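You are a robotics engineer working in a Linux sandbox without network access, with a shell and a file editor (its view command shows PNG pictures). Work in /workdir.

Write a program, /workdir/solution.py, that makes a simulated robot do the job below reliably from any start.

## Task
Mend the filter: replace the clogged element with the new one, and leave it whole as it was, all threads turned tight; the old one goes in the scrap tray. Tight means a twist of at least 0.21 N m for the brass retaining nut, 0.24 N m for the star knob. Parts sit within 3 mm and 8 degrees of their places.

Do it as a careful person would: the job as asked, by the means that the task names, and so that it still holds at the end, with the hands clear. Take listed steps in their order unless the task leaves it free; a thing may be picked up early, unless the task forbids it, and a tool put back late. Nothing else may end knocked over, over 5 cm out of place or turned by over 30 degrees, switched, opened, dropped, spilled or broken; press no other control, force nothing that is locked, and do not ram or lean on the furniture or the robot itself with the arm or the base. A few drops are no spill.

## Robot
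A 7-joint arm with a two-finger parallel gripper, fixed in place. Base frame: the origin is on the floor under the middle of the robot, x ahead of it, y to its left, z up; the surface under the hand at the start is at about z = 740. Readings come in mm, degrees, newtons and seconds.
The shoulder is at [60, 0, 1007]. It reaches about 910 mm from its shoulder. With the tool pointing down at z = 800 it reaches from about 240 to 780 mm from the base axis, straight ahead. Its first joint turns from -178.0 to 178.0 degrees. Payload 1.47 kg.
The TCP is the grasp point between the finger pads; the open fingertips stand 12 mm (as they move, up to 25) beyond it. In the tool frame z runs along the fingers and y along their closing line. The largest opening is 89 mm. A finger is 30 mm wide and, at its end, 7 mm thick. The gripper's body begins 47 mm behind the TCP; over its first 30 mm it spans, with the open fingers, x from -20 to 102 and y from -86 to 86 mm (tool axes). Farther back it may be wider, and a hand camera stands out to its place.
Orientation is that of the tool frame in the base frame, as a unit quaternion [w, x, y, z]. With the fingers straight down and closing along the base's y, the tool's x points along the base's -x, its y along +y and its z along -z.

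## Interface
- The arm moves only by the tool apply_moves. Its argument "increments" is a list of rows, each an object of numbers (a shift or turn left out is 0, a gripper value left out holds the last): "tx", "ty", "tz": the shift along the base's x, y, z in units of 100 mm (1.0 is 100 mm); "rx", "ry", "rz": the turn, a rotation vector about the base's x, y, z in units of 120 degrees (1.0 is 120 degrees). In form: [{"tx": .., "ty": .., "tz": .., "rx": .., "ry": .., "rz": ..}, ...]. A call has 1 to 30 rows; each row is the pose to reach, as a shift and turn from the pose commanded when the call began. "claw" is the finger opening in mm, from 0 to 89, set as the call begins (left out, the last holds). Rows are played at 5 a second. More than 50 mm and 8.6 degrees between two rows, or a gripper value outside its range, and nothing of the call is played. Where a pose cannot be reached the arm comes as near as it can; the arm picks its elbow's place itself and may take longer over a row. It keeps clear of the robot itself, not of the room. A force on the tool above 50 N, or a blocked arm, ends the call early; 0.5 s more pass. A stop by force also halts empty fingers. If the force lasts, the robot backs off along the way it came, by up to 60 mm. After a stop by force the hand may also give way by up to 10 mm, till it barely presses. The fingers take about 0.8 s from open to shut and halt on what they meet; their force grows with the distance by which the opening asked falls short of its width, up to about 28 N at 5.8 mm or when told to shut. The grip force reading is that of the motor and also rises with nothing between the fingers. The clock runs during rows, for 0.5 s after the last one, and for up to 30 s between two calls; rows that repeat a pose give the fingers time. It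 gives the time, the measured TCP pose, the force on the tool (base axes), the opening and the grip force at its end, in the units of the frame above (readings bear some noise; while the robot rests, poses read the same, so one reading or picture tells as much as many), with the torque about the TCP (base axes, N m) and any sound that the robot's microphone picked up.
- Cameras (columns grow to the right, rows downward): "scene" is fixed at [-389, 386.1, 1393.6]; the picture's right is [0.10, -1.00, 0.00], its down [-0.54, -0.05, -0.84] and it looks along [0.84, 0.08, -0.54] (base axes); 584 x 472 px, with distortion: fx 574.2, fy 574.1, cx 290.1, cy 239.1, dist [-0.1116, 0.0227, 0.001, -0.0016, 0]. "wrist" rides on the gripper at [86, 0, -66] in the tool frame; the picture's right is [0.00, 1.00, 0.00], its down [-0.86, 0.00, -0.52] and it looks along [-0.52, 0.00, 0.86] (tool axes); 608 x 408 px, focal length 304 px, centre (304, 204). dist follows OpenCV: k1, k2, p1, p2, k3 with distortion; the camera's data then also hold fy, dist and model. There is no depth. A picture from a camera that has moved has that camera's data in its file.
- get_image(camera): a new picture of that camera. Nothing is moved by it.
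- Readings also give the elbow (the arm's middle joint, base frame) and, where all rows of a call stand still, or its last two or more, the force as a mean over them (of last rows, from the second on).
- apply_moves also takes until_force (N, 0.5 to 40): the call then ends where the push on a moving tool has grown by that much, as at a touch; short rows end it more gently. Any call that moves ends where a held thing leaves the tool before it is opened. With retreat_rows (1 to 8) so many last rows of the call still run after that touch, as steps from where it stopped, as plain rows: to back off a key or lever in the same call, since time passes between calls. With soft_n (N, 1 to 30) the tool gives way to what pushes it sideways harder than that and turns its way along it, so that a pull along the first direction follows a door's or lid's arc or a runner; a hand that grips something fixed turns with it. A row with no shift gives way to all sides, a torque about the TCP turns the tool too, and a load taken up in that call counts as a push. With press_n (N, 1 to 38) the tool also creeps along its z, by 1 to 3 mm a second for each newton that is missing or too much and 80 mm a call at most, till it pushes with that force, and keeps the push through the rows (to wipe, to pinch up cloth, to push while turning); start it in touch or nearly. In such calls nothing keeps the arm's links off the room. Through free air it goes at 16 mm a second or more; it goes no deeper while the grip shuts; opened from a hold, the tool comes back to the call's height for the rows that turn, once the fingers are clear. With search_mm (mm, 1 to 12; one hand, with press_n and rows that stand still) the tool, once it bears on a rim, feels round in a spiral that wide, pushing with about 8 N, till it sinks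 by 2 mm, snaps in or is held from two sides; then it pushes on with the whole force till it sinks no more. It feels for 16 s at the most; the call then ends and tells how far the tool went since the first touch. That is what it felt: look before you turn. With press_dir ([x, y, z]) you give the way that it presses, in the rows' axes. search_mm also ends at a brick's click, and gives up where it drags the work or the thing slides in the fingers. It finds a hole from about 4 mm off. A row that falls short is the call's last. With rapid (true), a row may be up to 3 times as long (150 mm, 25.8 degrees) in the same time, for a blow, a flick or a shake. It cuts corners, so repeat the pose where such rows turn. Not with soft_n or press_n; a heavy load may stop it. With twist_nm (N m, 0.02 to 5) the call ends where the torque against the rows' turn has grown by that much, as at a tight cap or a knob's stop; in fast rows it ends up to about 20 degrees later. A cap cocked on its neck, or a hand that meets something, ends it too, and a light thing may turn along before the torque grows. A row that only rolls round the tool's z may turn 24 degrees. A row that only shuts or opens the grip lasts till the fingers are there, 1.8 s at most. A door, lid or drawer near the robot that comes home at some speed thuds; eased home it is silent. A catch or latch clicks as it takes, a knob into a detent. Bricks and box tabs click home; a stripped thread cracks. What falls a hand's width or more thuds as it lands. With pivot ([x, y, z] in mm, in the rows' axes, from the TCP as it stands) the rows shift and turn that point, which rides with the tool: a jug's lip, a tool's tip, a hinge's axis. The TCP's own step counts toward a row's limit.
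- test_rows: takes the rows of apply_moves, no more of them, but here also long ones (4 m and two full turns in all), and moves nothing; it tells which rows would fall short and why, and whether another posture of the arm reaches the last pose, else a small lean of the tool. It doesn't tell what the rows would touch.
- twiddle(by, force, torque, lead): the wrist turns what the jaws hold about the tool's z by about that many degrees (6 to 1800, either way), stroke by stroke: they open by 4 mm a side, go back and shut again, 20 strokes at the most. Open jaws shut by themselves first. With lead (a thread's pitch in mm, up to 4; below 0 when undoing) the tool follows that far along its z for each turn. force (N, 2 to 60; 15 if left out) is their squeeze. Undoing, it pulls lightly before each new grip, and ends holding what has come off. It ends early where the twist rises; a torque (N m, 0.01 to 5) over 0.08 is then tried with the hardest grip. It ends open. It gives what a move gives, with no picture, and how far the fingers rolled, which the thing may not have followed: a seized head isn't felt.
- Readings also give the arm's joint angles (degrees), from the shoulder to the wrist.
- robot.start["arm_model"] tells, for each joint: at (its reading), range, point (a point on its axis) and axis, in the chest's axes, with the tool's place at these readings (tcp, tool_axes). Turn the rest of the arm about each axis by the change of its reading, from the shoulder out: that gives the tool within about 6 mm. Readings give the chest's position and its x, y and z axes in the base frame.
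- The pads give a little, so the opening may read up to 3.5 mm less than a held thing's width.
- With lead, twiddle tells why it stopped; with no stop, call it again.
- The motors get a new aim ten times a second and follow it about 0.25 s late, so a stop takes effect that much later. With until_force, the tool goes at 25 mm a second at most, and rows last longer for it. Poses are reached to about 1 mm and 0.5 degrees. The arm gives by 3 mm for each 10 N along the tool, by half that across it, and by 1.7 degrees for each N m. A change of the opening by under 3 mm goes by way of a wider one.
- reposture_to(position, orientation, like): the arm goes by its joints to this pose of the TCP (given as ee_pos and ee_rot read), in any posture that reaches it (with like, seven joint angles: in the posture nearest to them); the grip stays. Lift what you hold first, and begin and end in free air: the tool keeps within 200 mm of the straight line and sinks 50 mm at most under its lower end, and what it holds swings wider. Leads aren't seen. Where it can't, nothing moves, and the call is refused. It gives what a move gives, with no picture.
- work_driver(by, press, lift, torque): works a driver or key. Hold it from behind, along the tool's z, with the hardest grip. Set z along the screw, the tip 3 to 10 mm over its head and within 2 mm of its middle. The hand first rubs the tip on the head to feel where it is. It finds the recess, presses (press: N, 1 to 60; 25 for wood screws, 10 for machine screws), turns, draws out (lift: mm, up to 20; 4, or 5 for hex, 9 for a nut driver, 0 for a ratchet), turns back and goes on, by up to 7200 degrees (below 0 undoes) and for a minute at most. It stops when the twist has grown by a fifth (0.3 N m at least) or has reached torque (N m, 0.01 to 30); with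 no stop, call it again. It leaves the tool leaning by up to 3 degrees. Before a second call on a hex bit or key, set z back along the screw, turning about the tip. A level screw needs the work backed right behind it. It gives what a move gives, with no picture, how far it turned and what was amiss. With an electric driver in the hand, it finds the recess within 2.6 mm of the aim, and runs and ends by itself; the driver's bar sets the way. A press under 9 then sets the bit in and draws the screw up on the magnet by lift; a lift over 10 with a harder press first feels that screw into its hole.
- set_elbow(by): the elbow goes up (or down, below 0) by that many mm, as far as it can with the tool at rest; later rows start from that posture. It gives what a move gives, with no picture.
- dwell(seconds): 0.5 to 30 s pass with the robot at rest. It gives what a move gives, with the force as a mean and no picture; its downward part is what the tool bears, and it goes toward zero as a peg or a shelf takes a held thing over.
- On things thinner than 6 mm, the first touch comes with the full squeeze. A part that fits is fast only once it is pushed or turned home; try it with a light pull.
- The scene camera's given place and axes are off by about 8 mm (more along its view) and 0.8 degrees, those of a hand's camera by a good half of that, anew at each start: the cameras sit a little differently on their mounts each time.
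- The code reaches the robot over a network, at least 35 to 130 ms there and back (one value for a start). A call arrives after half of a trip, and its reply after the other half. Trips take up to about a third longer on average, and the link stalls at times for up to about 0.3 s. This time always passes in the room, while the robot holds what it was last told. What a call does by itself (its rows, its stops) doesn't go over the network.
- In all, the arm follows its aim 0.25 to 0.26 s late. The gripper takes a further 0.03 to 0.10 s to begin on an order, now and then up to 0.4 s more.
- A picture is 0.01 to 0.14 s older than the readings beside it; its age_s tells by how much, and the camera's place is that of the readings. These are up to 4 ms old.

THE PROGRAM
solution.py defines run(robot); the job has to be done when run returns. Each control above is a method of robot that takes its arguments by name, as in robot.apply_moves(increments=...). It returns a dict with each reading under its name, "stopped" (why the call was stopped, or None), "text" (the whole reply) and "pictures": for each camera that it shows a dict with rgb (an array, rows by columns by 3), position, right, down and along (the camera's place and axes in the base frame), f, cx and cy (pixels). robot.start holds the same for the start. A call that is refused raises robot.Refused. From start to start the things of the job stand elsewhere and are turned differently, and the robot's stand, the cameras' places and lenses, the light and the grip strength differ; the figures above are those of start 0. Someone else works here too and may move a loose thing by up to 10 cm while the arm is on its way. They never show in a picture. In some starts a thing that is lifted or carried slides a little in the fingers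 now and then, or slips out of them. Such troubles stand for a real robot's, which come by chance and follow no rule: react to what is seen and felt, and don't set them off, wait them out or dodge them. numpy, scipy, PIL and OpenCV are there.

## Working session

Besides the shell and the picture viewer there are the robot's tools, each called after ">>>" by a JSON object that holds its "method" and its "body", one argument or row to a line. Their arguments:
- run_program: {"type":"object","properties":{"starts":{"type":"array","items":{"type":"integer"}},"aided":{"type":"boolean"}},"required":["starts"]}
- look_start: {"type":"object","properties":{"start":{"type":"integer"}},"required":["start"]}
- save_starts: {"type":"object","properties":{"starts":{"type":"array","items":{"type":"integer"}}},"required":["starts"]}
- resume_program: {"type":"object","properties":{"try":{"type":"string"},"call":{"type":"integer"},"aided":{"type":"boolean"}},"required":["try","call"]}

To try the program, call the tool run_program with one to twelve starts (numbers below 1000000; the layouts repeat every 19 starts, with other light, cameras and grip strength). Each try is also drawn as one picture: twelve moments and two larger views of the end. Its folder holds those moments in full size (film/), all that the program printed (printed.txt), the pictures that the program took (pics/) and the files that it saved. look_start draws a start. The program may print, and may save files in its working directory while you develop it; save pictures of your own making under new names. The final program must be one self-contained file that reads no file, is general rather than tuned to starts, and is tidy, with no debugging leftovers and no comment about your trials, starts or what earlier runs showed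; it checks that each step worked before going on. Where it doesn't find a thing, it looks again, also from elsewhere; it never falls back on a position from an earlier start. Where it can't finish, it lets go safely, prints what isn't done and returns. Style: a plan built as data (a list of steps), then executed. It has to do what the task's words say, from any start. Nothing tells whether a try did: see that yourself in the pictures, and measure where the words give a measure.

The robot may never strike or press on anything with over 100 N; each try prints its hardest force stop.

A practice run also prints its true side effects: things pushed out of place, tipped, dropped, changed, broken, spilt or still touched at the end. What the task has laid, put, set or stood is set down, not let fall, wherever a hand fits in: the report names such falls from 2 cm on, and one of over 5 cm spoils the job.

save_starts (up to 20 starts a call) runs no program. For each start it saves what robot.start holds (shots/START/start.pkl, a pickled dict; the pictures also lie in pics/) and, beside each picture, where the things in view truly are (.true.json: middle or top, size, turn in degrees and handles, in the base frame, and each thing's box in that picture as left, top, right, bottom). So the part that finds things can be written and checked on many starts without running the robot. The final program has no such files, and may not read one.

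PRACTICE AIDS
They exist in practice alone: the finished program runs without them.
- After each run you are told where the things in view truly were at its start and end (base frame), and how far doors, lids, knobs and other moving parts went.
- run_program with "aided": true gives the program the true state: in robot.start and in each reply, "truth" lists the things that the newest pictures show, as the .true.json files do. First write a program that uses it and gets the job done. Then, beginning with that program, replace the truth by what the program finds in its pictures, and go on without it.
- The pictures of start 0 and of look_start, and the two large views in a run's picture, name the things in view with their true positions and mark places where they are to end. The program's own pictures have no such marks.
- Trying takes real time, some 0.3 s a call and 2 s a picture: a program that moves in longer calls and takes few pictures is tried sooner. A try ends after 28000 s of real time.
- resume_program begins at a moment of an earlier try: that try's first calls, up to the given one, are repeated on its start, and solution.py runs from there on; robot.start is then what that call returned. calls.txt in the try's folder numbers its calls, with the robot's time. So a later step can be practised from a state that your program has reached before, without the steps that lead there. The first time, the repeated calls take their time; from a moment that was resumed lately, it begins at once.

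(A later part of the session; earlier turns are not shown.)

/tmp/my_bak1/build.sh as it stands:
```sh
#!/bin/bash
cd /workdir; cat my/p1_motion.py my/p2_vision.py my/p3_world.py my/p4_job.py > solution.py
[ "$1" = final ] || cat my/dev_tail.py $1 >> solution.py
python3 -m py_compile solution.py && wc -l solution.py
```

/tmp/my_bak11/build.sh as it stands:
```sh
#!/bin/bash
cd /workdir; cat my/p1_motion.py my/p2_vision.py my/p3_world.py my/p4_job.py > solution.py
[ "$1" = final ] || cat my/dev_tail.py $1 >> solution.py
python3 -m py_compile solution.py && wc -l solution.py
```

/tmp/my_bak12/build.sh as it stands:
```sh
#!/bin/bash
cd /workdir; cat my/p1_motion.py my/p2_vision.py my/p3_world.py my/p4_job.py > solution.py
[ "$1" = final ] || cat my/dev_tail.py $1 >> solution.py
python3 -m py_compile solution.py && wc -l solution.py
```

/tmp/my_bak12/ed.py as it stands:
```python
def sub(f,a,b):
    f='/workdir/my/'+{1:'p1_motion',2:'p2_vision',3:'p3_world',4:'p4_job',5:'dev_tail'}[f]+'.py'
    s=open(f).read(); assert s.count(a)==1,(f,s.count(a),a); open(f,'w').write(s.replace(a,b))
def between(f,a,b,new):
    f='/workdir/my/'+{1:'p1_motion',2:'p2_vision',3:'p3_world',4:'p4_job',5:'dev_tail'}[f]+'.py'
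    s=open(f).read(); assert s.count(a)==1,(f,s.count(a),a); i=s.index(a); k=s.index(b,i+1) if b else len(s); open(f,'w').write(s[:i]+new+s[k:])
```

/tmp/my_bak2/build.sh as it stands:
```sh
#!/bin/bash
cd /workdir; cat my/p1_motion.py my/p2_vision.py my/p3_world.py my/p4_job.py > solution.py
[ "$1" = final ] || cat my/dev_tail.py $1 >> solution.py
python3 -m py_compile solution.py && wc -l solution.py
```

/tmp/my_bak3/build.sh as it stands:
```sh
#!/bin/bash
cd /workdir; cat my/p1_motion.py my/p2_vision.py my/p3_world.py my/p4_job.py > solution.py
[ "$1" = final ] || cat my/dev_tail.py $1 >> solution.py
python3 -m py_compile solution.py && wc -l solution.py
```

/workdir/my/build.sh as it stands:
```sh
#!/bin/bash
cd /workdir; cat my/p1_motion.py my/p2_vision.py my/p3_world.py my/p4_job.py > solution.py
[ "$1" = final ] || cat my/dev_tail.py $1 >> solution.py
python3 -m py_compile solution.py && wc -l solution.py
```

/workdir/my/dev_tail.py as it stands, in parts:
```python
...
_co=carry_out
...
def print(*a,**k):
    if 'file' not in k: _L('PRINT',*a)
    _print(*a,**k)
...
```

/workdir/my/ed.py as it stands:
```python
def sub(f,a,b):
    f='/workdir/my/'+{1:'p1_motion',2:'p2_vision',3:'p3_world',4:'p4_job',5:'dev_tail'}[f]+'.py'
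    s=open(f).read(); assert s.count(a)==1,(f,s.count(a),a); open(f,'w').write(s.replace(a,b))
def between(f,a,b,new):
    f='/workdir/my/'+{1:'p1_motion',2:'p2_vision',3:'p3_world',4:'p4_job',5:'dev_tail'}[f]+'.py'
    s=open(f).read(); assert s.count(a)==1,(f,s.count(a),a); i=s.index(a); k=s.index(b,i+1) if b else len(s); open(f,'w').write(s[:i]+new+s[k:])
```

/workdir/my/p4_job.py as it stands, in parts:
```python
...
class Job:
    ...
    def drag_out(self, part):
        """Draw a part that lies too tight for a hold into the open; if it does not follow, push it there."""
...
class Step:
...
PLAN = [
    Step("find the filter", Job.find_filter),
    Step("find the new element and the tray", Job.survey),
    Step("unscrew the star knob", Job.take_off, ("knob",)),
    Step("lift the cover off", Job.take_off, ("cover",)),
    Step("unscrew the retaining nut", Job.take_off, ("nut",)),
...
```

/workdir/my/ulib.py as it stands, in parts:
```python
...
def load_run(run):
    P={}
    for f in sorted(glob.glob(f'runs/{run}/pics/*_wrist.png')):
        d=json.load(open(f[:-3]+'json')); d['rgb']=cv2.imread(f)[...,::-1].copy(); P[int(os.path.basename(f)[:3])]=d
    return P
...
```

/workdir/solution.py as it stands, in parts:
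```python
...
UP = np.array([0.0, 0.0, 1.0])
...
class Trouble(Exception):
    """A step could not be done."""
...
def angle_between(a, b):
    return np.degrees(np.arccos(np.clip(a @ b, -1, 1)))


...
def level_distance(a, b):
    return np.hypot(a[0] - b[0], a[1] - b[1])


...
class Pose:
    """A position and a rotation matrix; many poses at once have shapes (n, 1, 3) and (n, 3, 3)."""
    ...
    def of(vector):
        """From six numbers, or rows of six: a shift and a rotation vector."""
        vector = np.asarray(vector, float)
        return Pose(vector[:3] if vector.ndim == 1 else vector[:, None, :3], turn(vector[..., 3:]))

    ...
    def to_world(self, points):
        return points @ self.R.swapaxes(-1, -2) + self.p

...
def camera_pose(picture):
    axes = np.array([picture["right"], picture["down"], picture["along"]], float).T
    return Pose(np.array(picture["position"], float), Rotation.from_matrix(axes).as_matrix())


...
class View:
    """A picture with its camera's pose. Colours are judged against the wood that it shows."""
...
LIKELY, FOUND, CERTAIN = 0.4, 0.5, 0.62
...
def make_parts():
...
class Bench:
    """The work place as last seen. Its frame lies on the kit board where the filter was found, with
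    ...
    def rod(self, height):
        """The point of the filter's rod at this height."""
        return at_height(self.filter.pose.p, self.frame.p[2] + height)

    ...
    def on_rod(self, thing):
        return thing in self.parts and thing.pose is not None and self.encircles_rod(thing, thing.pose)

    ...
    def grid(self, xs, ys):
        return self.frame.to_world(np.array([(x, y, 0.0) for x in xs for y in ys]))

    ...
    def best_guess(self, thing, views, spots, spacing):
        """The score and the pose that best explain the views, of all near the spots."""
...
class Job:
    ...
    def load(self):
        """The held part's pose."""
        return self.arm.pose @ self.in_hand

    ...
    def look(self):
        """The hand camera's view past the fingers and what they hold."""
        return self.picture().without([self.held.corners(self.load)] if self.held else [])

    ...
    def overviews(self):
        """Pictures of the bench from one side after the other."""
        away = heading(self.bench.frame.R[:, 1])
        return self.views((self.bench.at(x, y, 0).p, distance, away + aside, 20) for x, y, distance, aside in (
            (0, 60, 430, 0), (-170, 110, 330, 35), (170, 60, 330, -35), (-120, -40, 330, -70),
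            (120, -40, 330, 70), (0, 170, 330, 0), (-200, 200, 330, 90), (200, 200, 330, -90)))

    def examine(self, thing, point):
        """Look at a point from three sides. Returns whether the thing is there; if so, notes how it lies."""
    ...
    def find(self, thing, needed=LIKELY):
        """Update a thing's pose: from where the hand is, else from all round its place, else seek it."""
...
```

>>> {"method": "run_program", "body": {
  "starts": [4010,4012,4014,4016,4018,4020,4021,4022,4023,4024,4026,4027]
}}

```text
start 4010: the program ran to its end; ended at 739 s after 451 calls; force stops 0; side effects: none; picture: runs/046_start4010/film.png
truly, at the start (base frame, mm): element middle [502.0, 439.0, 786.0], turned 24.0 degrees; filter cover middle [440.0, 200.0, 835.0], turned -90.0 degrees; star knob middle [440.0, 200.0, 891.0], turned -90.0 degrees; scrap tray top [535.0, 5.0, 762.0], turned -90.0 degrees; scrap tray middle [535.0, 5.0, 773.0], turned -90.0 degrees; filter head middle [440.0, 200.0, 829.0], turned -90.0 degrees; filter kit board middle [460.0, 200.0, 749.0], turned -90.0 degrees
truly, at the end (base frame, mm): filter cover middle [440.0, 199.0, 835.0], turned -91.0 degrees; star knob middle [440.0, 199.0, 891.0], turned 58.0 degrees; clogged element middle [534.0, 4.0, 790.0], turned -179.0 degrees; scrap tray top [535.0, 5.0, 762.0], turned -90.0 degrees; filter head middle [440.0, 199.0, 829.0], turned -90.0 degrees; filter kit board middle [460.0, 200.0, 749.0], turned -90.0 degrees; scrap tray middle [535.0, 5.0, 773.0], turned -90.0 degrees; filter leaflet middle [814.0, 125.0, 873.0], turned -100.0 degrees
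The retaining nut is turned tight, to 0.54 N m.
The star knob is turned tight, to 0.41 N m.
The filter has its new element and both threads are tight.

start 4012: the program ran to its end; ended at 758 s after 452 calls; force stops 0; side effects: none; picture: runs/046_start4012/film.png
truly, at the start (base frame, mm): element middle [631.0, 286.0, 768.0], turned 134.0 degrees; filter cover middle [440.0, 100.0, 835.0], turned -90.0 degrees; star knob middle [440.0, 100.0, 891.0], turned -90.0 degrees; scrap tray top [535.0, -95.0, 762.0], turned -90.0 degrees; filter head middle [440.0, 100.0, 829.0], turned -90.0 degrees; filter kit board middle [460.0, 100.0, 749.0], turned -90.0 degrees; knurled collet nut middle [540.0, 480.0, 752.0], turned 90.0 degrees
truly, at the end (base frame, mm): filter cover middle [441.0, 100.0, 835.0], turned -90.0 degrees; star knob middle [440.0, 100.0, 891.0], turned 51.0 degrees; clogged element middle [536.0, -96.0, 790.0], turned 161.0 degrees; scrap tray top [535.0, -95.0, 762.0], turned -90.0 degrees; filter head middle [440.0, 100.0, 829.0], turned -90.0 degrees; filter kit board middle [460.0, 100.0, 749.0], turned -90.0 degrees; scrap tray middle [535.0, -95.0, 773.0], turned -90.0 degrees; filter leaflet middle [786.0, 3.0, 873.0], turned -78.0 degrees
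The retaining nut is turned tight, to 0.45 N m.
The star knob is turned tight, to 0.53 N m.
The filter has its new element and both threads are tight.

start 4014: the program ran to its end; ended at 1430 s after 636 calls; force stops 0; side effects: none; picture: runs/046_start4014/film.png
truly, at the start (base frame, mm): element middle [475.0, 264.0, 786.0], turned -49.0 degrees; filter cover middle [440.0, 100.0, 835.0], turned -90.0 degrees; star knob middle [440.0, 100.0, 891.0], turned -90.0 degrees; scrap tray top [535.0, -95.0, 762.0], turned -90.0 degrees; scrap tray middle [535.0, -95.0, 773.0], turned -90.0 degrees; filter head middle [440.0, 100.0, 829.0], turned -90.0 degrees
truly, at the end (base frame, mm): element middle [428.0, 286.0, 786.0], turned -51.0 degrees; filter cover middle [544.0, 209.0, 803.0], turned -160.0 degrees; brass retaining nut middle [458.0, 267.0, 766.0], turned 68.0 degrees; star knob middle [549.0, 26.0, 769.0], turned 4.0 degrees; clogged element middle [440.0, 100.0, 824.0], turned -90.0 degrees; scrap tray top [535.0, -95.0, 762.0], turned -90.0 degrees; filter head middle [440.0, 100.0, 829.0], turned -90.0 degrees; filter kit board middle [460.0, 100.0, 749.0], turned -90.0 degrees; scrap tray middle [535.0, -95.0, 773.0], turned -90.0 degrees; filter leaflet middle [740.0, 103.0, 873.0], turned -88.0 degrees
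unscrew the retaining nut: the retaining nut slipped out of the fingers
unscrew the retaining nut: the retaining nut is nowhere to be seen
unscrew the retaining nut: the retaining nut is nowhere to be seen
unscrew the retaining nut: the retaining nut is nowhere to be seen
unscrew the retaining nut: the retaining nut is nowhere to be seen
unscrew the retaining nut: the retaining nut is nowhere to be seen
unscrew the retaining nut: the retaining nut is nowhere to be seen
unscrew the retaining nut: the retaining nut is nowhere to be seen
unscrew the retaining nut: the retaining nut is nowhere to be seen
unscrew the retaining nut: the retaining nut is nowhere to be seen
Not done: unscrew the retaining nut; put the clogged element in the scrap tray; put the new element on; put the retaining nut on; turn the retaining nut tight; put the cover on; put the star knob on; turn the star knob tight; check the result with the hand clear

start 4016: the program ran to its end; ended at 831 s after 489 calls; force stops 0; side effects: none; picture: runs/046_start4016/film.png
truly, at the start (base frame, mm): element middle [245.0, 780.0, 786.0], turned -178.0 degrees; filter cover middle [276.0, 559.0, 835.0], turned -45.0 degrees; star knob middle [276.0, 559.0, 891.0], turned -45.0 degrees; scrap tray top [481.0, 488.0, 762.0], turned -45.0 degrees
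truly, at the end (base frame, mm): filter cover middle [277.0, 558.0, 835.0], turned -45.0 degrees; star knob middle [276.0, 558.0, 891.0], turned 100.0 degrees; clogged element middle [482.0, 488.0, 790.0], turned -130.0 degrees; scrap tray top [481.0, 488.0, 762.0], turned -45.0 degrees; filter head middle [276.0, 558.0, 829.0], turned -45.0 degrees; filter kit board middle [290.0, 573.0, 749.0], turned -45.0 degrees; filter leaflet middle [517.0, 805.0, 873.0], turned -42.0 degrees; scrap tray middle [481.0, 488.0, 773.0], turned -45.0 degrees
The retaining nut is turned tight, to 0.43 N m.
The star knob is turned tight, to 0.41 N m.
The filter has its new element and both threads are tight.

start 4018: the program ran to its end; ended at 813 s after 488 calls; force stops 0; side effects: none; picture: runs/046_start4018/film.png
truly, at the start (base frame, mm): element middle [253.0, 735.0, 786.0], turned -61.0 degrees; filter cover middle [276.0, 488.0, 835.0], turned -45.0 degrees; star knob middle [276.0, 488.0, 891.0], turned -45.0 degrees; scrap tray top [481.0, 417.0, 762.0], turned -45.0 degrees; filter head middle [276.0, 488.0, 829.0], turned -45.0 degrees
truly, at the end (base frame, mm): filter cover middle [277.0, 488.0, 835.0], turned -43.0 degrees; star knob middle [276.0, 488.0, 891.0], turned 104.0 degrees; clogged element middle [482.0, 416.0, 790.0], turned -135.0 degrees; scrap tray top [481.0, 417.0, 762.0], turned -45.0 degrees; filter head middle [276.0, 488.0, 829.0], turned -45.0 degrees; filter kit board middle [290.0, 502.0, 749.0], turned -45.0 degrees; scrap tray middle [481.0, 417.0, 773.0], turned -45.0 degrees; filter leaflet middle [608.0, 704.0, 873.0], turned -43.0 degrees
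put the new element on: the new element slipped out of the fingers
The retaining nut is turned tight, to 0.45 N m.
The star knob is turned tight, to 0.48 N m.
The filter has its new element and both threads are tight.

start 4020: the program ran to its end; ended at 789 s after 460 calls; force stops 0; side effects: none; picture: runs/046_start4020/film.png
truly, at the start (base frame, mm): element middle [95.0, 621.0, 786.0], turned -155.0 degrees; filter cover middle [205.0, 488.0, 835.0], turned -45.0 degrees; star knob middle [205.0, 488.0, 891.0], turned -45.0 degrees; scrap tray top [410.0, 417.0, 762.0], turned -45.0 degrees; scrap tray middle [410.0, 417.0, 773.0], turned -45.0 degrees; filter head middle [205.0, 488.0, 829.0], turned -45.0 degrees; filter kit board middle [219.0, 502.0, 749.0], turned -45.0 degrees; filter leaflet middle [499.0, 686.0, 873.0], turned -42.0 degrees
truly, at the end (base frame, mm): filter cover middle [204.0, 489.0, 835.0], turned -46.0 degrees; star knob middle [205.0, 488.0, 891.0], turned 111.0 degrees; clogged element middle [411.0, 416.0, 790.0], turned -136.0 degrees; scrap tray top [410.0, 417.0, 762.0], turned -45.0 degrees; filter head middle [205.0, 488.0, 829.0], turned -45.0 degrees; filter kit board middle [219.0, 502.0, 749.0], turned -45.0 degrees; scrap tray middle [410.0, 417.0, 773.0], turned -45.0 degrees; filter leaflet middle [499.0, 686.0, 873.0], turned -42.0 degrees
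The retaining nut is turned tight, to 0.46 N m.
The star knob is turned tight, to 0.42 N m.
The filter has its new element and both threads are tight.

start 4021: the program ran to its end; ended at 803 s after 465 calls; force stops 0; side effects: none; picture: runs/046_start4021/film.png
truly, at the start (base frame, mm): element middle [484.0, 251.0, 786.0], turned -141.0 degrees; filter cover middle [440.0, 50.0, 835.0], turned -90.0 degrees; star knob middle [440.0, 50.0, 891.0], turned -90.0 degrees; scrap tray top [535.0, -145.0, 762.0], turned -90.0 degrees; knurled collet nut middle [540.0, 430.0, 752.0], turned 90.0 degrees; filter head middle [440.0, 50.0, 829.0], turned -90.0 degrees; white banded end mill middle [559.0, 499.0, 781.0], turned -90.0 degrees; filter kit board middle [460.0, 50.0, 749.0], turned -90.0 degrees; knurled collet nut middle [606.0, 430.0, 752.0], turned 90.0 degrees
truly, at the end (base frame, mm): filter cover middle [441.0, 50.0, 835.0], turned -90.0 degrees; star knob middle [440.0, 50.0, 891.0], turned 167.0 degrees; clogged element middle [536.0, -146.0, 790.0], turned 163.0 degrees; scrap tray top [535.0, -145.0, 762.0], turned -90.0 degrees; filter head middle [440.0, 50.0, 829.0], turned -90.0 degrees; filter kit board middle [460.0, 50.0, 749.0], turned -90.0 degrees; filter leaflet middle [785.0, -14.0, 873.0], turned -80.0 degrees; scrap tray middle [535.0, -145.0, 773.0], turned -90.0 degrees
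The retaining nut is turned tight, to 0.47 N m.
The star knob is turned tight, to 0.41 N m.
The filter has its new element and both threads are tight.

start 4022: the program ran to its end; ended at 790 s after 455 calls; force stops 0; side effects: none; picture: runs/046_start4022/film.png
truly, at the start (base frame, mm): element middle [142.0, 558.0, 786.0], turned -71.0 degrees; filter cover middle [240.0, 453.0, 835.0], turned -45.0 degrees; star knob middle [240.0, 453.0, 891.0], turned -45.0 degrees; scrap tray top [445.0, 382.0, 762.0], turned -45.0 degrees; filter head middle [240.0, 453.0, 829.0], turned -45.0 degrees; filter kit board middle [255.0, 467.0, 749.0], turned -45.0 degrees; scrap tray middle [445.0, 382.0, 773.0], turned -45.0 degrees
truly, at the end (base frame, mm): filter cover middle [241.0, 453.0, 835.0], turned -45.0 degrees; star knob middle [241.0, 453.0, 891.0], turned 106.0 degrees; clogged element middle [446.0, 381.0, 790.0], turned -136.0 degrees; scrap tray top [446.0, 382.0, 762.0], turned -45.0 degrees; filter head middle [241.0, 453.0, 829.0], turned -45.0 degrees; filter kit board middle [255.0, 467.0, 749.0], turned -45.0 degrees; scrap tray middle [446.0, 382.0, 773.0], turned -45.0 degrees; filter leaflet middle [586.0, 642.0, 873.0], turned -44.0 degrees
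The retaining nut is turned tight, to 0.40 N m.
The star knob is turned tight, to 0.43 N m.
The filter has its new element and both threads are tight.

start 4023: the program ran to its end; ended at 779 s after 470 calls; force stops 0; side effects: none; picture: runs/046_start4023/film.png
truly, at the start (base frame, mm): element middle [243.0, 724.0, 786.0], turned -123.0 degrees; filter cover middle [205.0, 559.0, 835.0], turned -45.0 degrees; star knob middle [205.0, 559.0, 891.0], turned -45.0 degrees; scrap tray top [410.0, 488.0, 762.0], turned -45.0 degrees; filter head middle [205.0, 559.0, 829.0], turned -45.0 degrees; filter kit board middle [219.0, 573.0, 749.0], turned -45.0 degrees; scrap tray middle [410.0, 488.0, 773.0], turned -45.0 degrees
truly, at the end (base frame, mm): filter cover middle [206.0, 559.0, 835.0], turned -45.0 degrees; star knob middle [205.0, 559.0, 891.0], turned 106.0 degrees; clogged element middle [411.0, 488.0, 790.0], turned -125.0 degrees; scrap tray top [410.0, 488.0, 762.0], turned -45.0 degrees; filter head middle [205.0, 559.0, 829.0], turned -45.0 degrees; filter kit board middle [219.0, 573.0, 749.0], turned -45.0 degrees; filter leaflet middle [435.0, 784.0, 873.0], turned -47.0 degrees; scrap tray middle [410.0, 488.0, 773.0], turned -45.0 degrees
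The retaining nut is turned tight, to 0.50 N m.
The star knob is turned tight, to 0.50 N m.
The filter has its new element and both threads are tight.

start 4024: the program ran to its end; ended at 770 s after 460 calls; force stops 0; side effects: none; picture: runs/046_start4024/film.png
truly, at the start (base frame, mm): element middle [490.0, 386.0, 786.0], turned 99.0 degrees; filter cover middle [440.0, 250.0, 835.0], turned -90.0 degrees; star knob middle [440.0, 250.0, 891.0], turned -90.0 degrees; scrap tray top [535.0, 55.0, 762.0], turned -90.0 degrees; filter head middle [440.0, 250.0, 829.0], turned -90.0 degrees; scrap tray middle [535.0, 55.0, 773.0], turned -90.0 degrees; filter kit board middle [460.0, 250.0, 749.0], turned -90.0 degrees
truly, at the end (base frame, mm): filter cover middle [439.0, 250.0, 835.0], turned -90.0 degrees; star knob middle [440.0, 250.0, 891.0], turned 54.0 degrees; clogged element middle [536.0, 56.0, 790.0], turned -173.0 degrees; scrap tray top [535.0, 55.0, 762.0], turned -90.0 degrees; filter head middle [440.0, 250.0, 829.0], turned -90.0 degrees; filter kit board middle [460.0, 250.0, 749.0], turned -90.0 degrees; scrap tray middle [535.0, 55.0, 773.0], turned -90.0 degrees; filter leaflet middle [819.0, 155.0, 873.0], turned -109.0 degrees
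The retaining nut is turned tight, to 0.42 N m.
The star knob is turned tight, to 0.43 N m.
The filter has its new element and both threads are tight.

start 4026: the program ran to its end; ended at 816 s after 466 calls; force stops 0; side effects: none; picture: runs/046_start4026/film.png
truly, at the start (base frame, mm): element middle [452.0, 219.0, 786.0], turned -34.0 degrees; filter cover middle [440.0, 100.0, 835.0], turned -90.0 degrees; star knob middle [440.0, 100.0, 891.0], turned -90.0 degrees; scrap tray top [535.0, -95.0, 762.0], turned -90.0 degrees; scrap tray middle [535.0, -95.0, 773.0], turned -90.0 degrees; filter head middle [440.0, 100.0, 829.0], turned -90.0 degrees; filter kit board middle [460.0, 100.0, 749.0], turned -90.0 degrees
truly, at the end (base frame, mm): filter cover middle [441.0, 100.0, 835.0], turned -96.0 degrees; star knob middle [440.0, 100.0, 891.0], turned 50.0 degrees; clogged element middle [535.0, -96.0, 790.0], turned 168.0 degrees; scrap tray top [535.0, -95.0, 762.0], turned -90.0 degrees; filter head middle [440.0, 100.0, 829.0], turned -90.0 degrees; filter kit board middle [460.0, 100.0, 749.0], turned -90.0 degrees; scrap tray middle [535.0, -95.0, 773.0], turned -90.0 degrees; filter leaflet middle [806.0, 71.0, 873.0], turned -104.0 degrees
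lift the cover off: the cover slipped out of the fingers
The retaining nut is turned tight, to 0.42 N m.
The star knob is turned tight, to 0.63 N m.
The filter has its new element and both threads are tight.

start 4027: the program ran to its end; ended at 760 s after 445 calls; force stops 0; side effects: none; picture: runs/046_start4027/film.png
truly, at the start (base frame, mm): element middle [329.0, 671.0, 786.0], turned -132.0 degrees; filter cover middle [311.0, 523.0, 835.0], turned -45.0 degrees; star knob middle [311.0, 523.0, 891.0], turned -45.0 degrees; scrap tray top [516.0, 453.0, 762.0], turned -45.0 degrees
truly, at the end (base frame, mm): filter cover middle [313.0, 523.0, 835.0], turned -50.0 degrees; star knob middle [312.0, 523.0, 891.0], turned 103.0 degrees; clogged element middle [518.0, 452.0, 790.0], turned -135.0 degrees; scrap tray top [516.0, 453.0, 762.0], turned -45.0 degrees; filter head middle [312.0, 523.0, 829.0], turned -45.0 degrees; filter kit board middle [326.0, 537.0, 749.0], turned -45.0 degrees; filter leaflet middle [613.0, 684.0, 873.0], turned -41.0 degrees; scrap tray middle [516.0, 453.0, 773.0], turned -45.0 degrees
The retaining nut is turned tight, to 0.57 N m.
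The star knob is turned tight, to 0.46 N m.
The filter has its new element and both threads are tight.
```

View /workdir/runs/046_start4014/film.png

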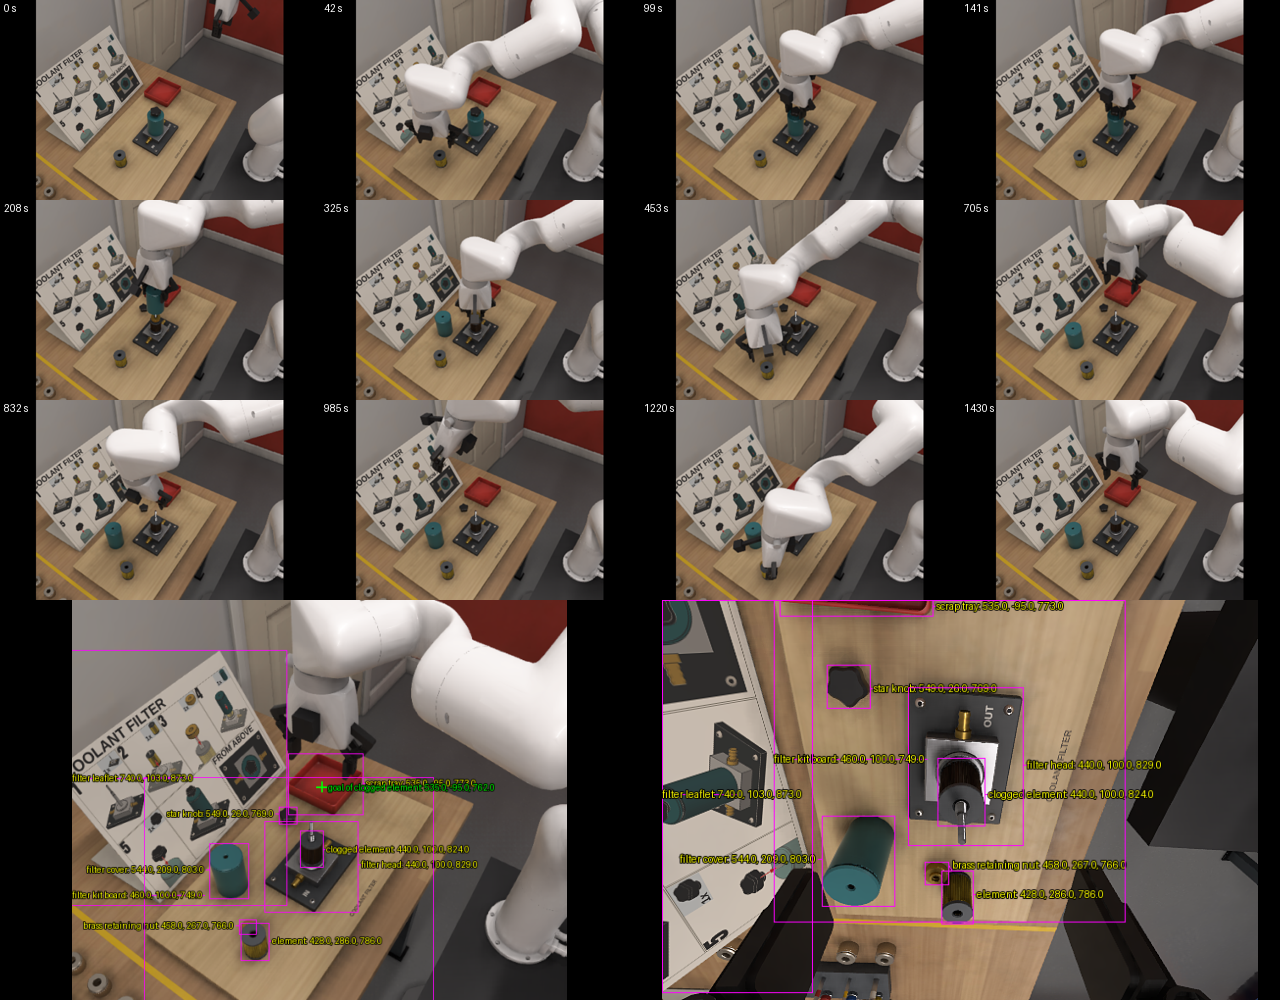

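```bash
cd /workdir; ls runs/046_start4014/pics | grep png | tr '\n' ' ' | sed 's/_wrist.png//g'; echo; cat runs/046_start4014/pics/$(ls runs/046_start4014/pics | grep wrist.json | sed -n 40p); echo; grep get_image runs/046_start4014/calls.txt | awk '{printf "%s:%s ",$1,$2}' | cut -c1-1200; ls my/t4[0-4].py | xargs grep -l "pics" 
```

```text
000_scene.png 000 002_scene.png 005 008 010 013 015 018 020 021 024 026 029 030 032 035 037 040 046 050 124 129 133 136 141 147 150 153 223 227 229 231 233 236 238 240 242 245 247 249 251 253 256 258 260 262 266 268 270 274 278 280 285 287 290 292 294 296 298 301 303 305 307 309 311 314 316 318 321 324 327 329 333 336 338 340 343 345 347 349 351 353 356 358 360 362 364 366 368 371 373 375 377 380 382 384 389 392 394 399 401 404 406 408 410 412 414 416 418 421 423 425 427 430 433 435 437 442 445 447 449 451 453 455 457 459 462 464 466 468 473 475 477 479 481 484 486 489 491 493 497 500 502 504 507 509 511 513 515 517 519 521 523 525 528 530 535 537 539 542 545 547 549 554 557 559 561 563 565 567 569 571 573 575 578 580 582 584 586 588 590 593 595 597 601 604 607 609 611 613 615 617 622 624 626 628 630 632 636 639 641 643 647 650 652 654 656 658 660 662 665 667 669 671 673 675 677 679 681 684 687 689 691 
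{"position": [673.7, 107.7, 1082.7], "right": [-0.0025, -1.0, -0.0035], "down": [-0.9812, 0.0018, 0.193], "along": [-0.193, 0.004, -0.9812], "f": 304.0, "cx": 304.0, "cy": 204.0, "age_s": 0.046}
2:0.8 5:5.8 7:10.3 9:12.6 11:16.8 13:21.1 15:23.3 17:27.3 18:27.4 20:33.3 22:37.5 24:41.8 25:42.9 27:46.4 29:50.5 31:54.8 33:59.2 38:71.9 41:76.4 101:182.2 106:189.4 109:196.3 112:200.2 116:212.4 121:219.8 124:225.2 127:228.9 190:337.3 193:343.2 195:347.4 197:351.7 199:358.8 201:362.0 203:367.6 205:371.8 207:376.1 209:384.3 211:387.8 213:393.9 215:397.8 217:402.5 219:406.1 221:410.4 223:414.7 225:422.2 228:429.9 230:434.2 232:438.5 236:443.7 239:453.5 241:457.8 246:471.3 248:474.6 250:480.5 252:484.8 254:489.0 256:496.7 258:502.2 260:506.5 262:510.7 264:518.5 266:522.0 268:528.1 270:532.0 272:537.3 274:540.8 276:548.2 279:555.9 282:563.7 284:567.9 286:572.2 290:577.5 293:586.1 295:590.4 297:594.6 299:601.3 301:607.3 303:611.6 305:615.9 307:623.8 309:629.4 311:633.7 313:637.9 315:645.7 317:649.2 319:655.3 321:659.1 323:663.8 325:667.3 327:671.6 329:675.9 331:683.3 334:691.1 336:695.3 338:699.6 342:705.0 345:714.9 347:719.2 352:732.8 354:739.7 356:745.7 358:750.0 360:754.2 362:762.2 364:767.3 366:771.6 368:775.9 370:784.4 372:787.9 374:794.0 376:798.1 378:802.9 381:810.6 384:818.5 386:822.8 388:827.0 392:832.4 395:841.0 397:845.3 399:849.6 401:856.5 403:859.7 405:865.2 407:869.5 409:
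```

```bash
cd /workdir; cat > my/t49.py <<'E'
exec(open('my/rlib.py').read())
from PIL import Image
parts=make_parts(); b=Bench(Pose.of([440,100,758,0,0,-90]),list(parts.values()))
at=lambda x,y:Pose.of([x,y,758,0,0,0])
parts['cover'].pose=at(544,209); parts['knob'].pose=at(549,26); parts['old'].pose=b.at(0,0,38); b.tray.pose=at(535,-95)
for n in (227,229,231,233,236,238,240,242,245,247,249,251,253,256):
    d=json.load(open(f'runs/046_start4014/pics/{n}_wrist.json')); d['rgb']=np.array(Image.open(f'runs/046_start4014/pics/{n}_wrist.png').convert('RGB'))
    v=View(d,camera_pose(d)); out=[]
    for k,e in (('nut',at(475,264)),('nut',at(428,286)),('new',at(475,264))):
        parts['new'].pose=e; p=parts[k]; sp=int(np.clip(p.radius/2.5,7,16))
        s,q=b.best_guess(p,[v],b.grid(range(-350,371,sp),range(-180,361,sp)),sp)
        out.append(f"{k} {s:.2f} {q and q.to_world(p.middle).round()} {q and round(angle_between(q.axis,UP))}")
    print(n,np.round(d['position']),' | '.join(out))
E
python3 my/t49.py
cat > /tmp/e5.py <<'E'
exec(open('/workdir/my/ed.py').read())
between(4,'    def seek(self, thing):','    def find(self, thing','''    def sweep(self, thing):
        """Search the whole bench for a thing, and examine whatever looks like it. Returns whether it is found."""
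        spacing = int(np.clip(thing.radius / 2.5, 7, 16))
        spots = self.bench.grid(range(-350, 371, spacing), range(-180, 361, spacing))
        for view in chain([self.look()], self.overviews()):
            score, pose = self.bench.best_guess(thing, [view], spots, spacing)
            if score > LIKELY:
                point = pose.to_world(thing.middle)
                if self.examine(thing, point):
                    return True
                spots = spots[level_distance(spots.T, point) > 20]
        return False

    def seek(self, thing):
        """Find a thing that may be anywhere. Failing that, locate all the others anew for the next
        attempt: it may have pushed one aside, and lie in that one's place or on the filter's rod."""
        if self.sweep(thing):
            return
        for other in (self.bench.filter, self.bench.tray, *self.parts.values()):
            loose = other is not thing and other.pose is not None and not self.bench.on_rod(other)
            if loose and not self.examine(other, other.centre):
                self.sweep(other)
        self.steep = not self.steep
        raise Trouble(f"the {thing.name} is nowhere to be seen")

''')
E
python3 /tmp/e5.py; my/build.sh final; awk 'length>120' solution.py
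```

```text
227 [369. 347. 930.] nut 0.37 [418. 289. 774.] 90 | nut 0.39 [652. 403. 756.] 90 | new 0.81 [425. 281. 786.] 0
229 [514. 348. 931.] nut 0.47 [435. 294. 774.] 90 | nut 0.73 [457. 273. 766.] 0 | new 0.79 [425. 289. 786.] 0
231 [490. 206. 931.] nut 0.45 [440. 281. 774.] 90 | nut 0.81 [464. 270. 766.] 180 | new 0.70 [433. 288. 786.] 0
233 [ 582.  108. 1181.] nut 0.50 [442. 289. 774.] 90 | nut 0.80 [457. 276. 766.] 0 | new 0.68 [425. 296. 786.] 0
236 [ 596.  312. 1082.] nut 0.46 [436. 291. 774.] 90 | nut 0.83 [455. 272. 766.] 0 | new 0.75 [423. 290. 786.] 0
238 [229. 432. 913.] nut 0.59 [423. 269. 774.] 90 | nut 0.50 [567. 404. 756.] 90 | new 0.90 [430. 277. 786.] 0
240 [364. 483. 912.] nut 0.52 [412. 293. 774.] 90 | nut 0.54 [453. 277. 766.] 0 | new 0.57 [424. 289. 786.] 0
242 [391. 341. 912.] nut 0.29 [455. 403. 756.] 90 | nut 0.29 [455. 403. 756.] 90 | new 0.20 [433. 390. 760.] 90
245 [ 557. -100. 1083.] nut 0.17 [715. -58. 756.] 90 | nut 0.17 [715. -58. 756.] 90 | new 0.27 [470. 301. 778.] 90
247 [ 428.  163. 1082.] nut 0.27 [448. 275. 774.] 90 | nut 0.72 [465. 269. 766.] 0 | new 0.71 [435. 290. 786.] 0
249 [ 415.   41. 1082.] nut 0.23 [721.  23. 756.] 90 | nut 0.23 [721.  23. 756.] 90 | new 0.40 [704.  28. 760.] 90
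251 [ 674.  108. 1083.] nut 0.35 [693. 419. 756.] 90 | nut 0.35 [693. 419. 756.] 90 | new 0.32 [357. 406. 760.] 90
253 [ 632.  362. 1083.] nut 0.51 [430. 287. 774.] 90 | nut 0.78 [452. 265. 766.] 0 | new 0.74 [419. 282. 786.] 0
256 [359. 344. 924.] nut 0.43 [419. 289. 774.] 90 | nut 0.36 [628. 402. 756.] 90 | new 0.81 [426. 281. 786.] 0
1808 solution.py
```

```bash
cd /workdir; cp solution.py /tmp/final_v6.py; rm -rf /tmp/my_bak13; mkdir /tmp/my_bak13; cp my/*.py my/*.sh /tmp/my_bak13
```

```text
(no output)
```

>>> {"method": "run_program", "body": {
  "starts": [4014,4011,4013,4015,4017,4019,4025,5016,5019,5021,5025,5030]
}}

```text
start 4014: the program ran to its end; ended at 831 s after 493 calls; force stops 0; side effects: none; picture: runs/047_start4014/film.png
truly, at the start (base frame, mm): element middle [475.0, 264.0, 786.0], turned -49.0 degrees; filter cover middle [440.0, 100.0, 835.0], turned -90.0 degrees; star knob middle [440.0, 100.0, 891.0], turned -90.0 degrees; scrap tray top [535.0, -95.0, 762.0], turned -90.0 degrees; scrap tray middle [535.0, -95.0, 773.0], turned -90.0 degrees; filter head middle [440.0, 100.0, 829.0], turned -90.0 degrees
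truly, at the end (base frame, mm): filter cover middle [439.0, 100.0, 835.0], turned -91.0 degrees; star knob middle [439.0, 100.0, 891.0], turned 63.0 degrees; clogged element middle [536.0, -96.0, 790.0], turned 169.0 degrees; scrap tray top [535.0, -95.0, 762.0], turned -90.0 degrees; filter head middle [439.0, 100.0, 829.0], turned -90.0 degrees; filter leaflet middle [740.0, 103.0, 873.0], turned -88.0 degrees; filter kit board middle [460.0, 100.0, 749.0], turned -90.0 degrees; scrap tray middle [535.0, -95.0, 773.0], turned -90.0 degrees
The retaining nut is turned tight, to 0.42 N m.
put the cover on: the cover slipped out of the fingers
The star knob is turned tight, to 0.42 N m.
The filter has its new element and both threads are tight.

start 4011: the program ran to its end; ended at 874 s after 513 calls; force stops 0; side effects: none; picture: runs/047_start4011/film.png
truly, at the start (base frame, mm): element middle [328.0, 691.0, 760.0], turned -44.0 degrees; filter cover middle [311.0, 382.0, 835.0], turned -45.0 degrees; star knob middle [311.0, 382.0, 891.0], turned -45.0 degrees; scrap tray top [516.0, 311.0, 762.0], turned -45.0 degrees; scrap tray middle [516.0, 311.0, 773.0], turned -45.0 degrees; filter head middle [311.0, 382.0, 829.0], turned -45.0 degrees; filter kit board middle [325.0, 396.0, 749.0], turned -45.0 degrees
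truly, at the end (base frame, mm): filter cover middle [311.0, 383.0, 835.0], turned -43.0 degrees; star knob middle [311.0, 382.0, 891.0], turned 107.0 degrees; clogged element middle [517.0, 312.0, 790.0], turned -141.0 degrees; scrap tray top [516.0, 311.0, 762.0], turned -45.0 degrees; filter head middle [311.0, 382.0, 829.0], turned -45.0 degrees; filter kit board middle [325.0, 396.0, 749.0], turned -45.0 degrees; scrap tray middle [516.0, 311.0, 773.0], turned -45.0 degrees; filter leaflet middle [561.0, 662.0, 873.0], turned -42.0 degrees
lift the cover off: the cover slipped out of the fingers
The retaining nut is turned tight, to 0.44 N m.
The star knob is turned tight, to 0.46 N m.
The filter has its new element and both threads are tight.

start 4013: the program ran to its end; ended at 798 s after 482 calls; force stops 0; side effects: none; picture: runs/047_start4013/film.png
truly, at the start (base frame, mm): element middle [537.0, 148.0, 786.0], turned -90.0 degrees; filter cover middle [440.0, 100.0, 835.0], turned -90.0 degrees; star knob middle [440.0, 100.0, 891.0], turned -90.0 degrees; scrap tray top [535.0, -95.0, 762.0], turned -90.0 degrees; filter head middle [440.0, 100.0, 829.0], turned -90.0 degrees; filter kit board middle [460.0, 100.0, 749.0], turned -90.0 degrees; scrap tray middle [535.0, -95.0, 773.0], turned -90.0 degrees
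truly, at the end (base frame, mm): filter cover middle [439.0, 100.0, 835.0], turned -90.0 degrees; star knob middle [440.0, 100.0, 891.0], turned 59.0 degrees; clogged element middle [535.0, -96.0, 790.0], turned 168.0 degrees; scrap tray top [535.0, -95.0, 762.0], turned -90.0 degrees; filter head middle [440.0, 100.0, 829.0], turned -90.0 degrees; filter kit board middle [460.0, 100.0, 749.0], turned -90.0 degrees; filter leaflet middle [768.0, 209.0, 873.0], turned -82.0 degrees; scrap tray middle [535.0, -95.0, 773.0], turned -90.0 degrees
The retaining nut is turned tight, to 0.54 N m.
The star knob is turned tight, to 0.50 N m.
The filter has its new element and both threads are tight.

start 4015: the program ran to its end; ended at 739 s after 447 calls; force stops 0; side effects: none; picture: runs/047_start4015/film.png
truly, at the start (base frame, mm): element middle [279.0, 569.0, 786.0], turned -94.0 degrees; filter cover middle [240.0, 453.0, 835.0], turned -45.0 degrees; star knob middle [240.0, 453.0, 891.0], turned -45.0 degrees; scrap tray top [445.0, 382.0, 762.0], turned -45.0 degrees; filter head middle [240.0, 453.0, 829.0], turned -45.0 degrees; filter kit board middle [255.0, 467.0, 749.0], turned -45.0 degrees
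truly, at the end (base frame, mm): filter cover middle [241.0, 453.0, 835.0], turned -45.0 degrees; star knob middle [241.0, 453.0, 891.0], turned 108.0 degrees; clogged element middle [446.0, 382.0, 790.0], turned -136.0 degrees; scrap tray top [446.0, 382.0, 762.0], turned -45.0 degrees; filter head middle [241.0, 453.0, 829.0], turned -45.0 degrees; filter kit board middle [255.0, 467.0, 749.0], turned -45.0 degrees; filter leaflet middle [474.0, 716.0, 873.0], turned -26.0 degrees; scrap tray middle [446.0, 382.0, 773.0], turned -45.0 degrees
The retaining nut is turned tight, to 0.46 N m.
The star knob is turned tight, to 0.41 N m.
The filter has its new element and both threads are tight.

start 4017: the program ran to its end; ended at 777 s after 463 calls; force stops 0; side effects: none; picture: runs/047_start4017/film.png
truly, at the start (base frame, mm): element middle [148.0, 589.0, 786.0], turned 123.0 degrees; filter cover middle [240.0, 523.0, 835.0], turned -45.0 degrees; star knob middle [240.0, 523.0, 891.0], turned -45.0 degrees; scrap tray top [445.0, 453.0, 762.0], turned -45.0 degrees; filter head middle [240.0, 523.0, 829.0], turned -45.0 degrees; filter kit board middle [255.0, 537.0, 749.0], turned -45.0 degrees
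truly, at the end (base frame, mm): filter cover middle [241.0, 523.0, 835.0], turned -44.0 degrees; star knob middle [240.0, 523.0, 891.0], turned 103.0 degrees; clogged element middle [446.0, 452.0, 790.0], turned -130.0 degrees; scrap tray top [445.0, 453.0, 762.0], turned -45.0 degrees; filter head middle [240.0, 523.0, 829.0], turned -45.0 degrees; filter kit board middle [255.0, 537.0, 749.0], turned -45.0 degrees; filter leaflet middle [391.0, 835.0, 873.0], turned -57.0 degrees; scrap tray middle [445.0, 453.0, 773.0], turned -45.0 degrees
The retaining nut is turned tight, to 0.44 N m.
The star knob is turned tight, to 0.49 N m.
The filter has its new element and both threads are tight.

start 4019: the program ran to its end; ended at 822 s after 485 calls; force stops 0; side effects: none; picture: runs/047_start4019/film.png
truly, at the start (base frame, mm): element middle [217.0, 804.0, 759.0], turned 131.0 degrees; filter cover middle [170.0, 523.0, 835.0], turned -45.0 degrees; star knob middle [170.0, 523.0, 891.0], turned -45.0 degrees; scrap tray top [375.0, 453.0, 762.0], turned -45.0 degrees
truly, at the end (base frame, mm): filter cover middle [170.0, 523.0, 835.0], turned -50.0 degrees; star knob middle [170.0, 523.0, 891.0], turned 97.0 degrees; clogged element middle [375.0, 452.0, 790.0], turned -119.0 degrees; scrap tray top [375.0, 453.0, 762.0], turned -45.0 degrees; filter head middle [170.0, 523.0, 829.0], turned -45.0 degrees; filter kit board middle [184.0, 537.0, 749.0], turned -45.0 degrees; scrap tray middle [375.0, 453.0, 773.0], turned -45.0 degrees; filter leaflet middle [439.0, 795.0, 873.0], turned -60.0 degrees
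The retaining nut is turned tight, to 0.45 N m.
The star knob is turned tight, to 0.55 N m.
The filter has its new element and both threads are tight.

start 4025: the program ran to its end; ended at 796 s after 466 calls; force stops 0; side effects: none; picture: runs/047_start4025/film.png
truly, at the start (base frame, mm): element middle [589.0, 228.0, 786.0], turned 95.0 degrees; filter cover middle [440.0, 150.0, 835.0], turned -90.0 degrees; star knob middle [440.0, 150.0, 891.0], turned -90.0 degrees; scrap tray top [535.0, -45.0, 762.0], turned -90.0 degrees
truly, at the end (base frame, mm): filter cover middle [440.0, 149.0, 835.0], turned -90.0 degrees; star knob middle [440.0, 149.0, 891.0], turned 51.0 degrees; clogged element middle [535.0, -46.0, 790.0], turned 174.0 degrees; scrap tray top [535.0, -45.0, 762.0], turned -90.0 degrees; filter head middle [440.0, 149.0, 829.0], turned -90.0 degrees; filter kit board middle [460.0, 150.0, 749.0], turned -90.0 degrees; filter leaflet middle [798.0, 111.0, 873.0], turned -77.0 degrees; scrap tray middle [535.0, -45.0, 773.0], turned -90.0 degrees
The retaining nut is turned tight, to 0.45 N m.
The star knob is turned tight, to 0.61 N m.
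The filter has its new element and both threads are tight.

start 5016: the program ran to its end; ended at 864 s after 496 calls; force stops 0; side effects: none; picture: runs/047_start5016/film.png
truly, at the start (base frame, mm): element middle [252.0, 593.0, 786.0], turned -9.0 degrees; filter cover middle [240.0, 453.0, 835.0], turned -45.0 degrees; star knob middle [240.0, 453.0, 891.0], turned -45.0 degrees; scrap tray top [445.0, 382.0, 762.0], turned -45.0 degrees; filter head middle [240.0, 453.0, 829.0], turned -45.0 degrees; filter kit board middle [255.0, 467.0, 749.0], turned -45.0 degrees; knurled collet nut middle [42.0, 792.0, 752.0], turned 135.0 degrees; white banded end mill middle [7.0, 854.0, 781.0], turned -45.0 degrees
truly, at the end (base frame, mm): filter cover middle [240.0, 450.0, 835.0], turned -46.0 degrees; star knob middle [240.0, 449.0, 891.0], turned 108.0 degrees; clogged element middle [446.0, 383.0, 790.0], turned -135.0 degrees; scrap tray top [445.0, 382.0, 762.0], turned -45.0 degrees; filter head middle [240.0, 449.0, 829.0], turned -47.0 degrees; filter kit board middle [255.0, 467.0, 749.0], turned -45.0 degrees; scrap tray middle [445.0, 382.0, 773.0], turned -45.0 degrees; filter leaflet middle [449.0, 749.0, 873.0], turned -33.0 degrees
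unscrew the retaining nut: the retaining nut slipped out of the fingers
put the retaining nut on: the retaining nut slipped out of the fingers
The retaining nut is turned tight, to 0.49 N m.
The star knob is turned tight, to 0.40 N m.
The filter has its new element and both threads are tight.

start 5019: the program ran to its end; ended at 898 s after 519 calls; force stops 0; side effects: none; picture: runs/047_start5019/film.png
truly, at the start (base frame, mm): element middle [631.0, 286.0, 768.0], turned 134.0 degrees; filter cover middle [440.0, 100.0, 835.0], turned -90.0 degrees; star knob middle [440.0, 100.0, 891.0], turned -90.0 degrees; scrap tray top [535.0, -95.0, 762.0], turned -90.0 degrees; filter head middle [440.0, 100.0, 829.0], turned -90.0 degrees; filter kit board middle [460.0, 100.0, 749.0], turned -90.0 degrees; knurled collet nut middle [540.0, 480.0, 752.0], turned 90.0 degrees
truly, at the end (base frame, mm): filter cover middle [439.0, 100.0, 835.0], turned -90.0 degrees; star knob middle [440.0, 99.0, 891.0], turned 58.0 degrees; clogged element middle [534.0, -95.0, 790.0], turned 169.0 degrees; scrap tray top [535.0, -95.0, 762.0], turned -90.0 degrees; filter head middle [440.0, 99.0, 829.0], turned -90.0 degrees; filter kit board middle [460.0, 100.0, 749.0], turned -90.0 degrees; scrap tray middle [535.0, -95.0, 773.0], turned -90.0 degrees; filter leaflet middle [786.0, 3.0, 873.0], turned -78.0 degrees
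unscrew the retaining nut: the retaining nut slipped out of the fingers
The retaining nut is turned tight, to 0.43 N m.
The star knob is turned tight, to 0.44 N m.
The filter has its new element and both threads are tight.

start 5021: the program ran to its end; ended at 777 s after 452 calls; force stops 0; side effects: none; picture: runs/047_start5021/film.png
truly, at the start (base frame, mm): element middle [475.0, 264.0, 786.0], turned -49.0 degrees; filter cover middle [440.0, 100.0, 835.0], turned -90.0 degrees; star knob middle [440.0, 100.0, 891.0], turned -90.0 degrees; scrap tray top [535.0, -95.0, 762.0], turned -90.0 degrees; scrap tray middle [535.0, -95.0, 773.0], turned -90.0 degrees; filter head middle [440.0, 100.0, 829.0], turned -90.0 degrees; filter kit board middle [460.0, 100.0, 749.0], turned -90.0 degrees
truly, at the end (base frame, mm): filter cover middle [440.0, 100.0, 835.0], turned -90.0 degrees; star knob middle [440.0, 100.0, 891.0], turned 55.0 degrees; clogged element middle [535.0, -95.0, 790.0], turned 168.0 degrees; scrap tray top [535.0, -95.0, 762.0], turned -90.0 degrees; filter head middle [440.0, 100.0, 829.0], turned -90.0 degrees; filter leaflet middle [740.0, 103.0, 873.0], turned -88.0 degrees; filter kit board middle [460.0, 100.0, 749.0], turned -90.0 degrees; scrap tray middle [535.0, -95.0, 773.0], turned -90.0 degrees
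The retaining nut is turned tight, to 0.52 N m.
The star knob is turned tight, to 0.52 N m.
The filter has its new element and both threads are tight.

start 5025: the program ran to its end; ended at 786 s after 466 calls; force stops 0; side effects: none; picture: runs/047_start5025/film.png
truly, at the start (base frame, mm): element middle [253.0, 735.0, 786.0], turned -61.0 degrees; filter cover middle [276.0, 488.0, 835.0], turned -45.0 degrees; star knob middle [276.0, 488.0, 891.0], turned -45.0 degrees; scrap tray top [481.0, 417.0, 762.0], turned -45.0 degrees; filter head middle [276.0, 488.0, 829.0], turned -45.0 degrees
truly, at the end (base frame, mm): filter cover middle [275.0, 488.0, 835.0], turned -45.0 degrees; star knob middle [276.0, 488.0, 891.0], turned 108.0 degrees; clogged element middle [483.0, 417.0, 790.0], turned -135.0 degrees; scrap tray top [481.0, 417.0, 762.0], turned -45.0 degrees; filter head middle [276.0, 488.0, 829.0], turned -45.0 degrees; filter kit board middle [290.0, 502.0, 749.0], turned -45.0 degrees; scrap tray middle [481.0, 417.0, 773.0], turned -45.0 degrees; filter leaflet middle [608.0, 704.0, 873.0], turned -43.0 degrees
The retaining nut is turned tight, to 0.42 N m.
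The star knob is turned tight, to 0.43 N m.
The filter has its new element and both threads are tight.

start 5030: the program ran to its end; ended at 774 s after 466 calls; force stops 0; side effects: none; picture: runs/047_start5030/film.png
truly, at the start (base frame, mm): element middle [243.0, 724.0, 786.0], turned -123.0 degrees; filter cover middle [205.0, 559.0, 835.0], turned -45.0 degrees; star knob middle [205.0, 559.0, 891.0], turned -45.0 degrees; scrap tray top [410.0, 488.0, 762.0], turned -45.0 degrees; filter head middle [205.0, 559.0, 829.0], turned -45.0 degrees; filter kit board middle [219.0, 573.0, 749.0], turned -45.0 degrees
truly, at the end (base frame, mm): filter cover middle [206.0, 558.0, 835.0], turned -45.0 degrees; star knob middle [206.0, 559.0, 891.0], turned 96.0 degrees; clogged element middle [411.0, 488.0, 790.0], turned -126.0 degrees; scrap tray top [410.0, 488.0, 762.0], turned -45.0 degrees; filter head middle [206.0, 559.0, 829.0], turned -45.0 degrees; filter kit board middle [219.0, 573.0, 749.0], turned -45.0 degrees; filter leaflet middle [435.0, 784.0, 873.0], turned -47.0 degrees; scrap tray middle [410.0, 488.0, 773.0], turned -45.0 degrees
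The retaining nut is turned tight, to 0.43 N m.
The star knob is turned tight, to 0.55 N m.
The filter has its new element and both threads are tight.
```

```bash
cd /workdir; python3 - <<'E'
import cv2,numpy as np
L=[]
for s in (4014,4011,4013,4015,4017,4019,4025,5016,5019,5021,5025,5030):
    im=cv2.imread(f'runs/047_start{s}/film.png')[600:,660:1260]; im=cv2.resize(im,(450,300),interpolation=cv2.INTER_AREA)
    cv2.putText(im,str(s),(4,290),0,.7,(255,255,255),2); L.append(im)
cv2.imwrite('my/ends047.png',np.vstack([np.hstack(L[i:i+3]) for i in range(0,12,3)]))
E
cat > my/x_stale.py <<'E'

# ---- practice only: a stale note of the new element, and dragging with a pitched hand or from behind
def _stale(j):
    k,n=j.parts['knob'],j.parts['new']; n.pose=Pose.of([*(k.pose.p+[6,4,0]),0,0,0]); k.pose=None
def _drag(j,behind,pitch):
    global product
    k=j.parts['knob']; b=k.centre; pd=Job.plan_drag; pr=product
    def plan(s,p,bh):
        global product
        if bh!=behind: return None,None
        product=lambda *a,**kw: pr(a[0],(pitch,),a[2]) if len(a)==3 and a[1]==(0,20,-20,35) else pr(*a,**kw)
        try: return pd(s,p,bh)
        finally: product=pr
    Job.plan_drag=plan
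    try: j.drag_out(k)
    except Trouble as t: print('trouble',t)
    finally: Job.plan_drag=pd
    print('drag',behind,pitch,'moved',round(level_distance(k.centre,b)),'tilt',round(k.tilt))
_co.__defaults__=(3,)
PLAN[:]=PLAN[:3]+[Step('stale',_stale),Step('refind',lambda j:j.find(j.parts['knob'])),Step('drag',_drag,(False,20)),Step('drag',_drag,(False,-20)),Step('push',_drag,(True,20))]
E
my/build.sh my/x_stale.py
```

```text
1917 solution.py
```

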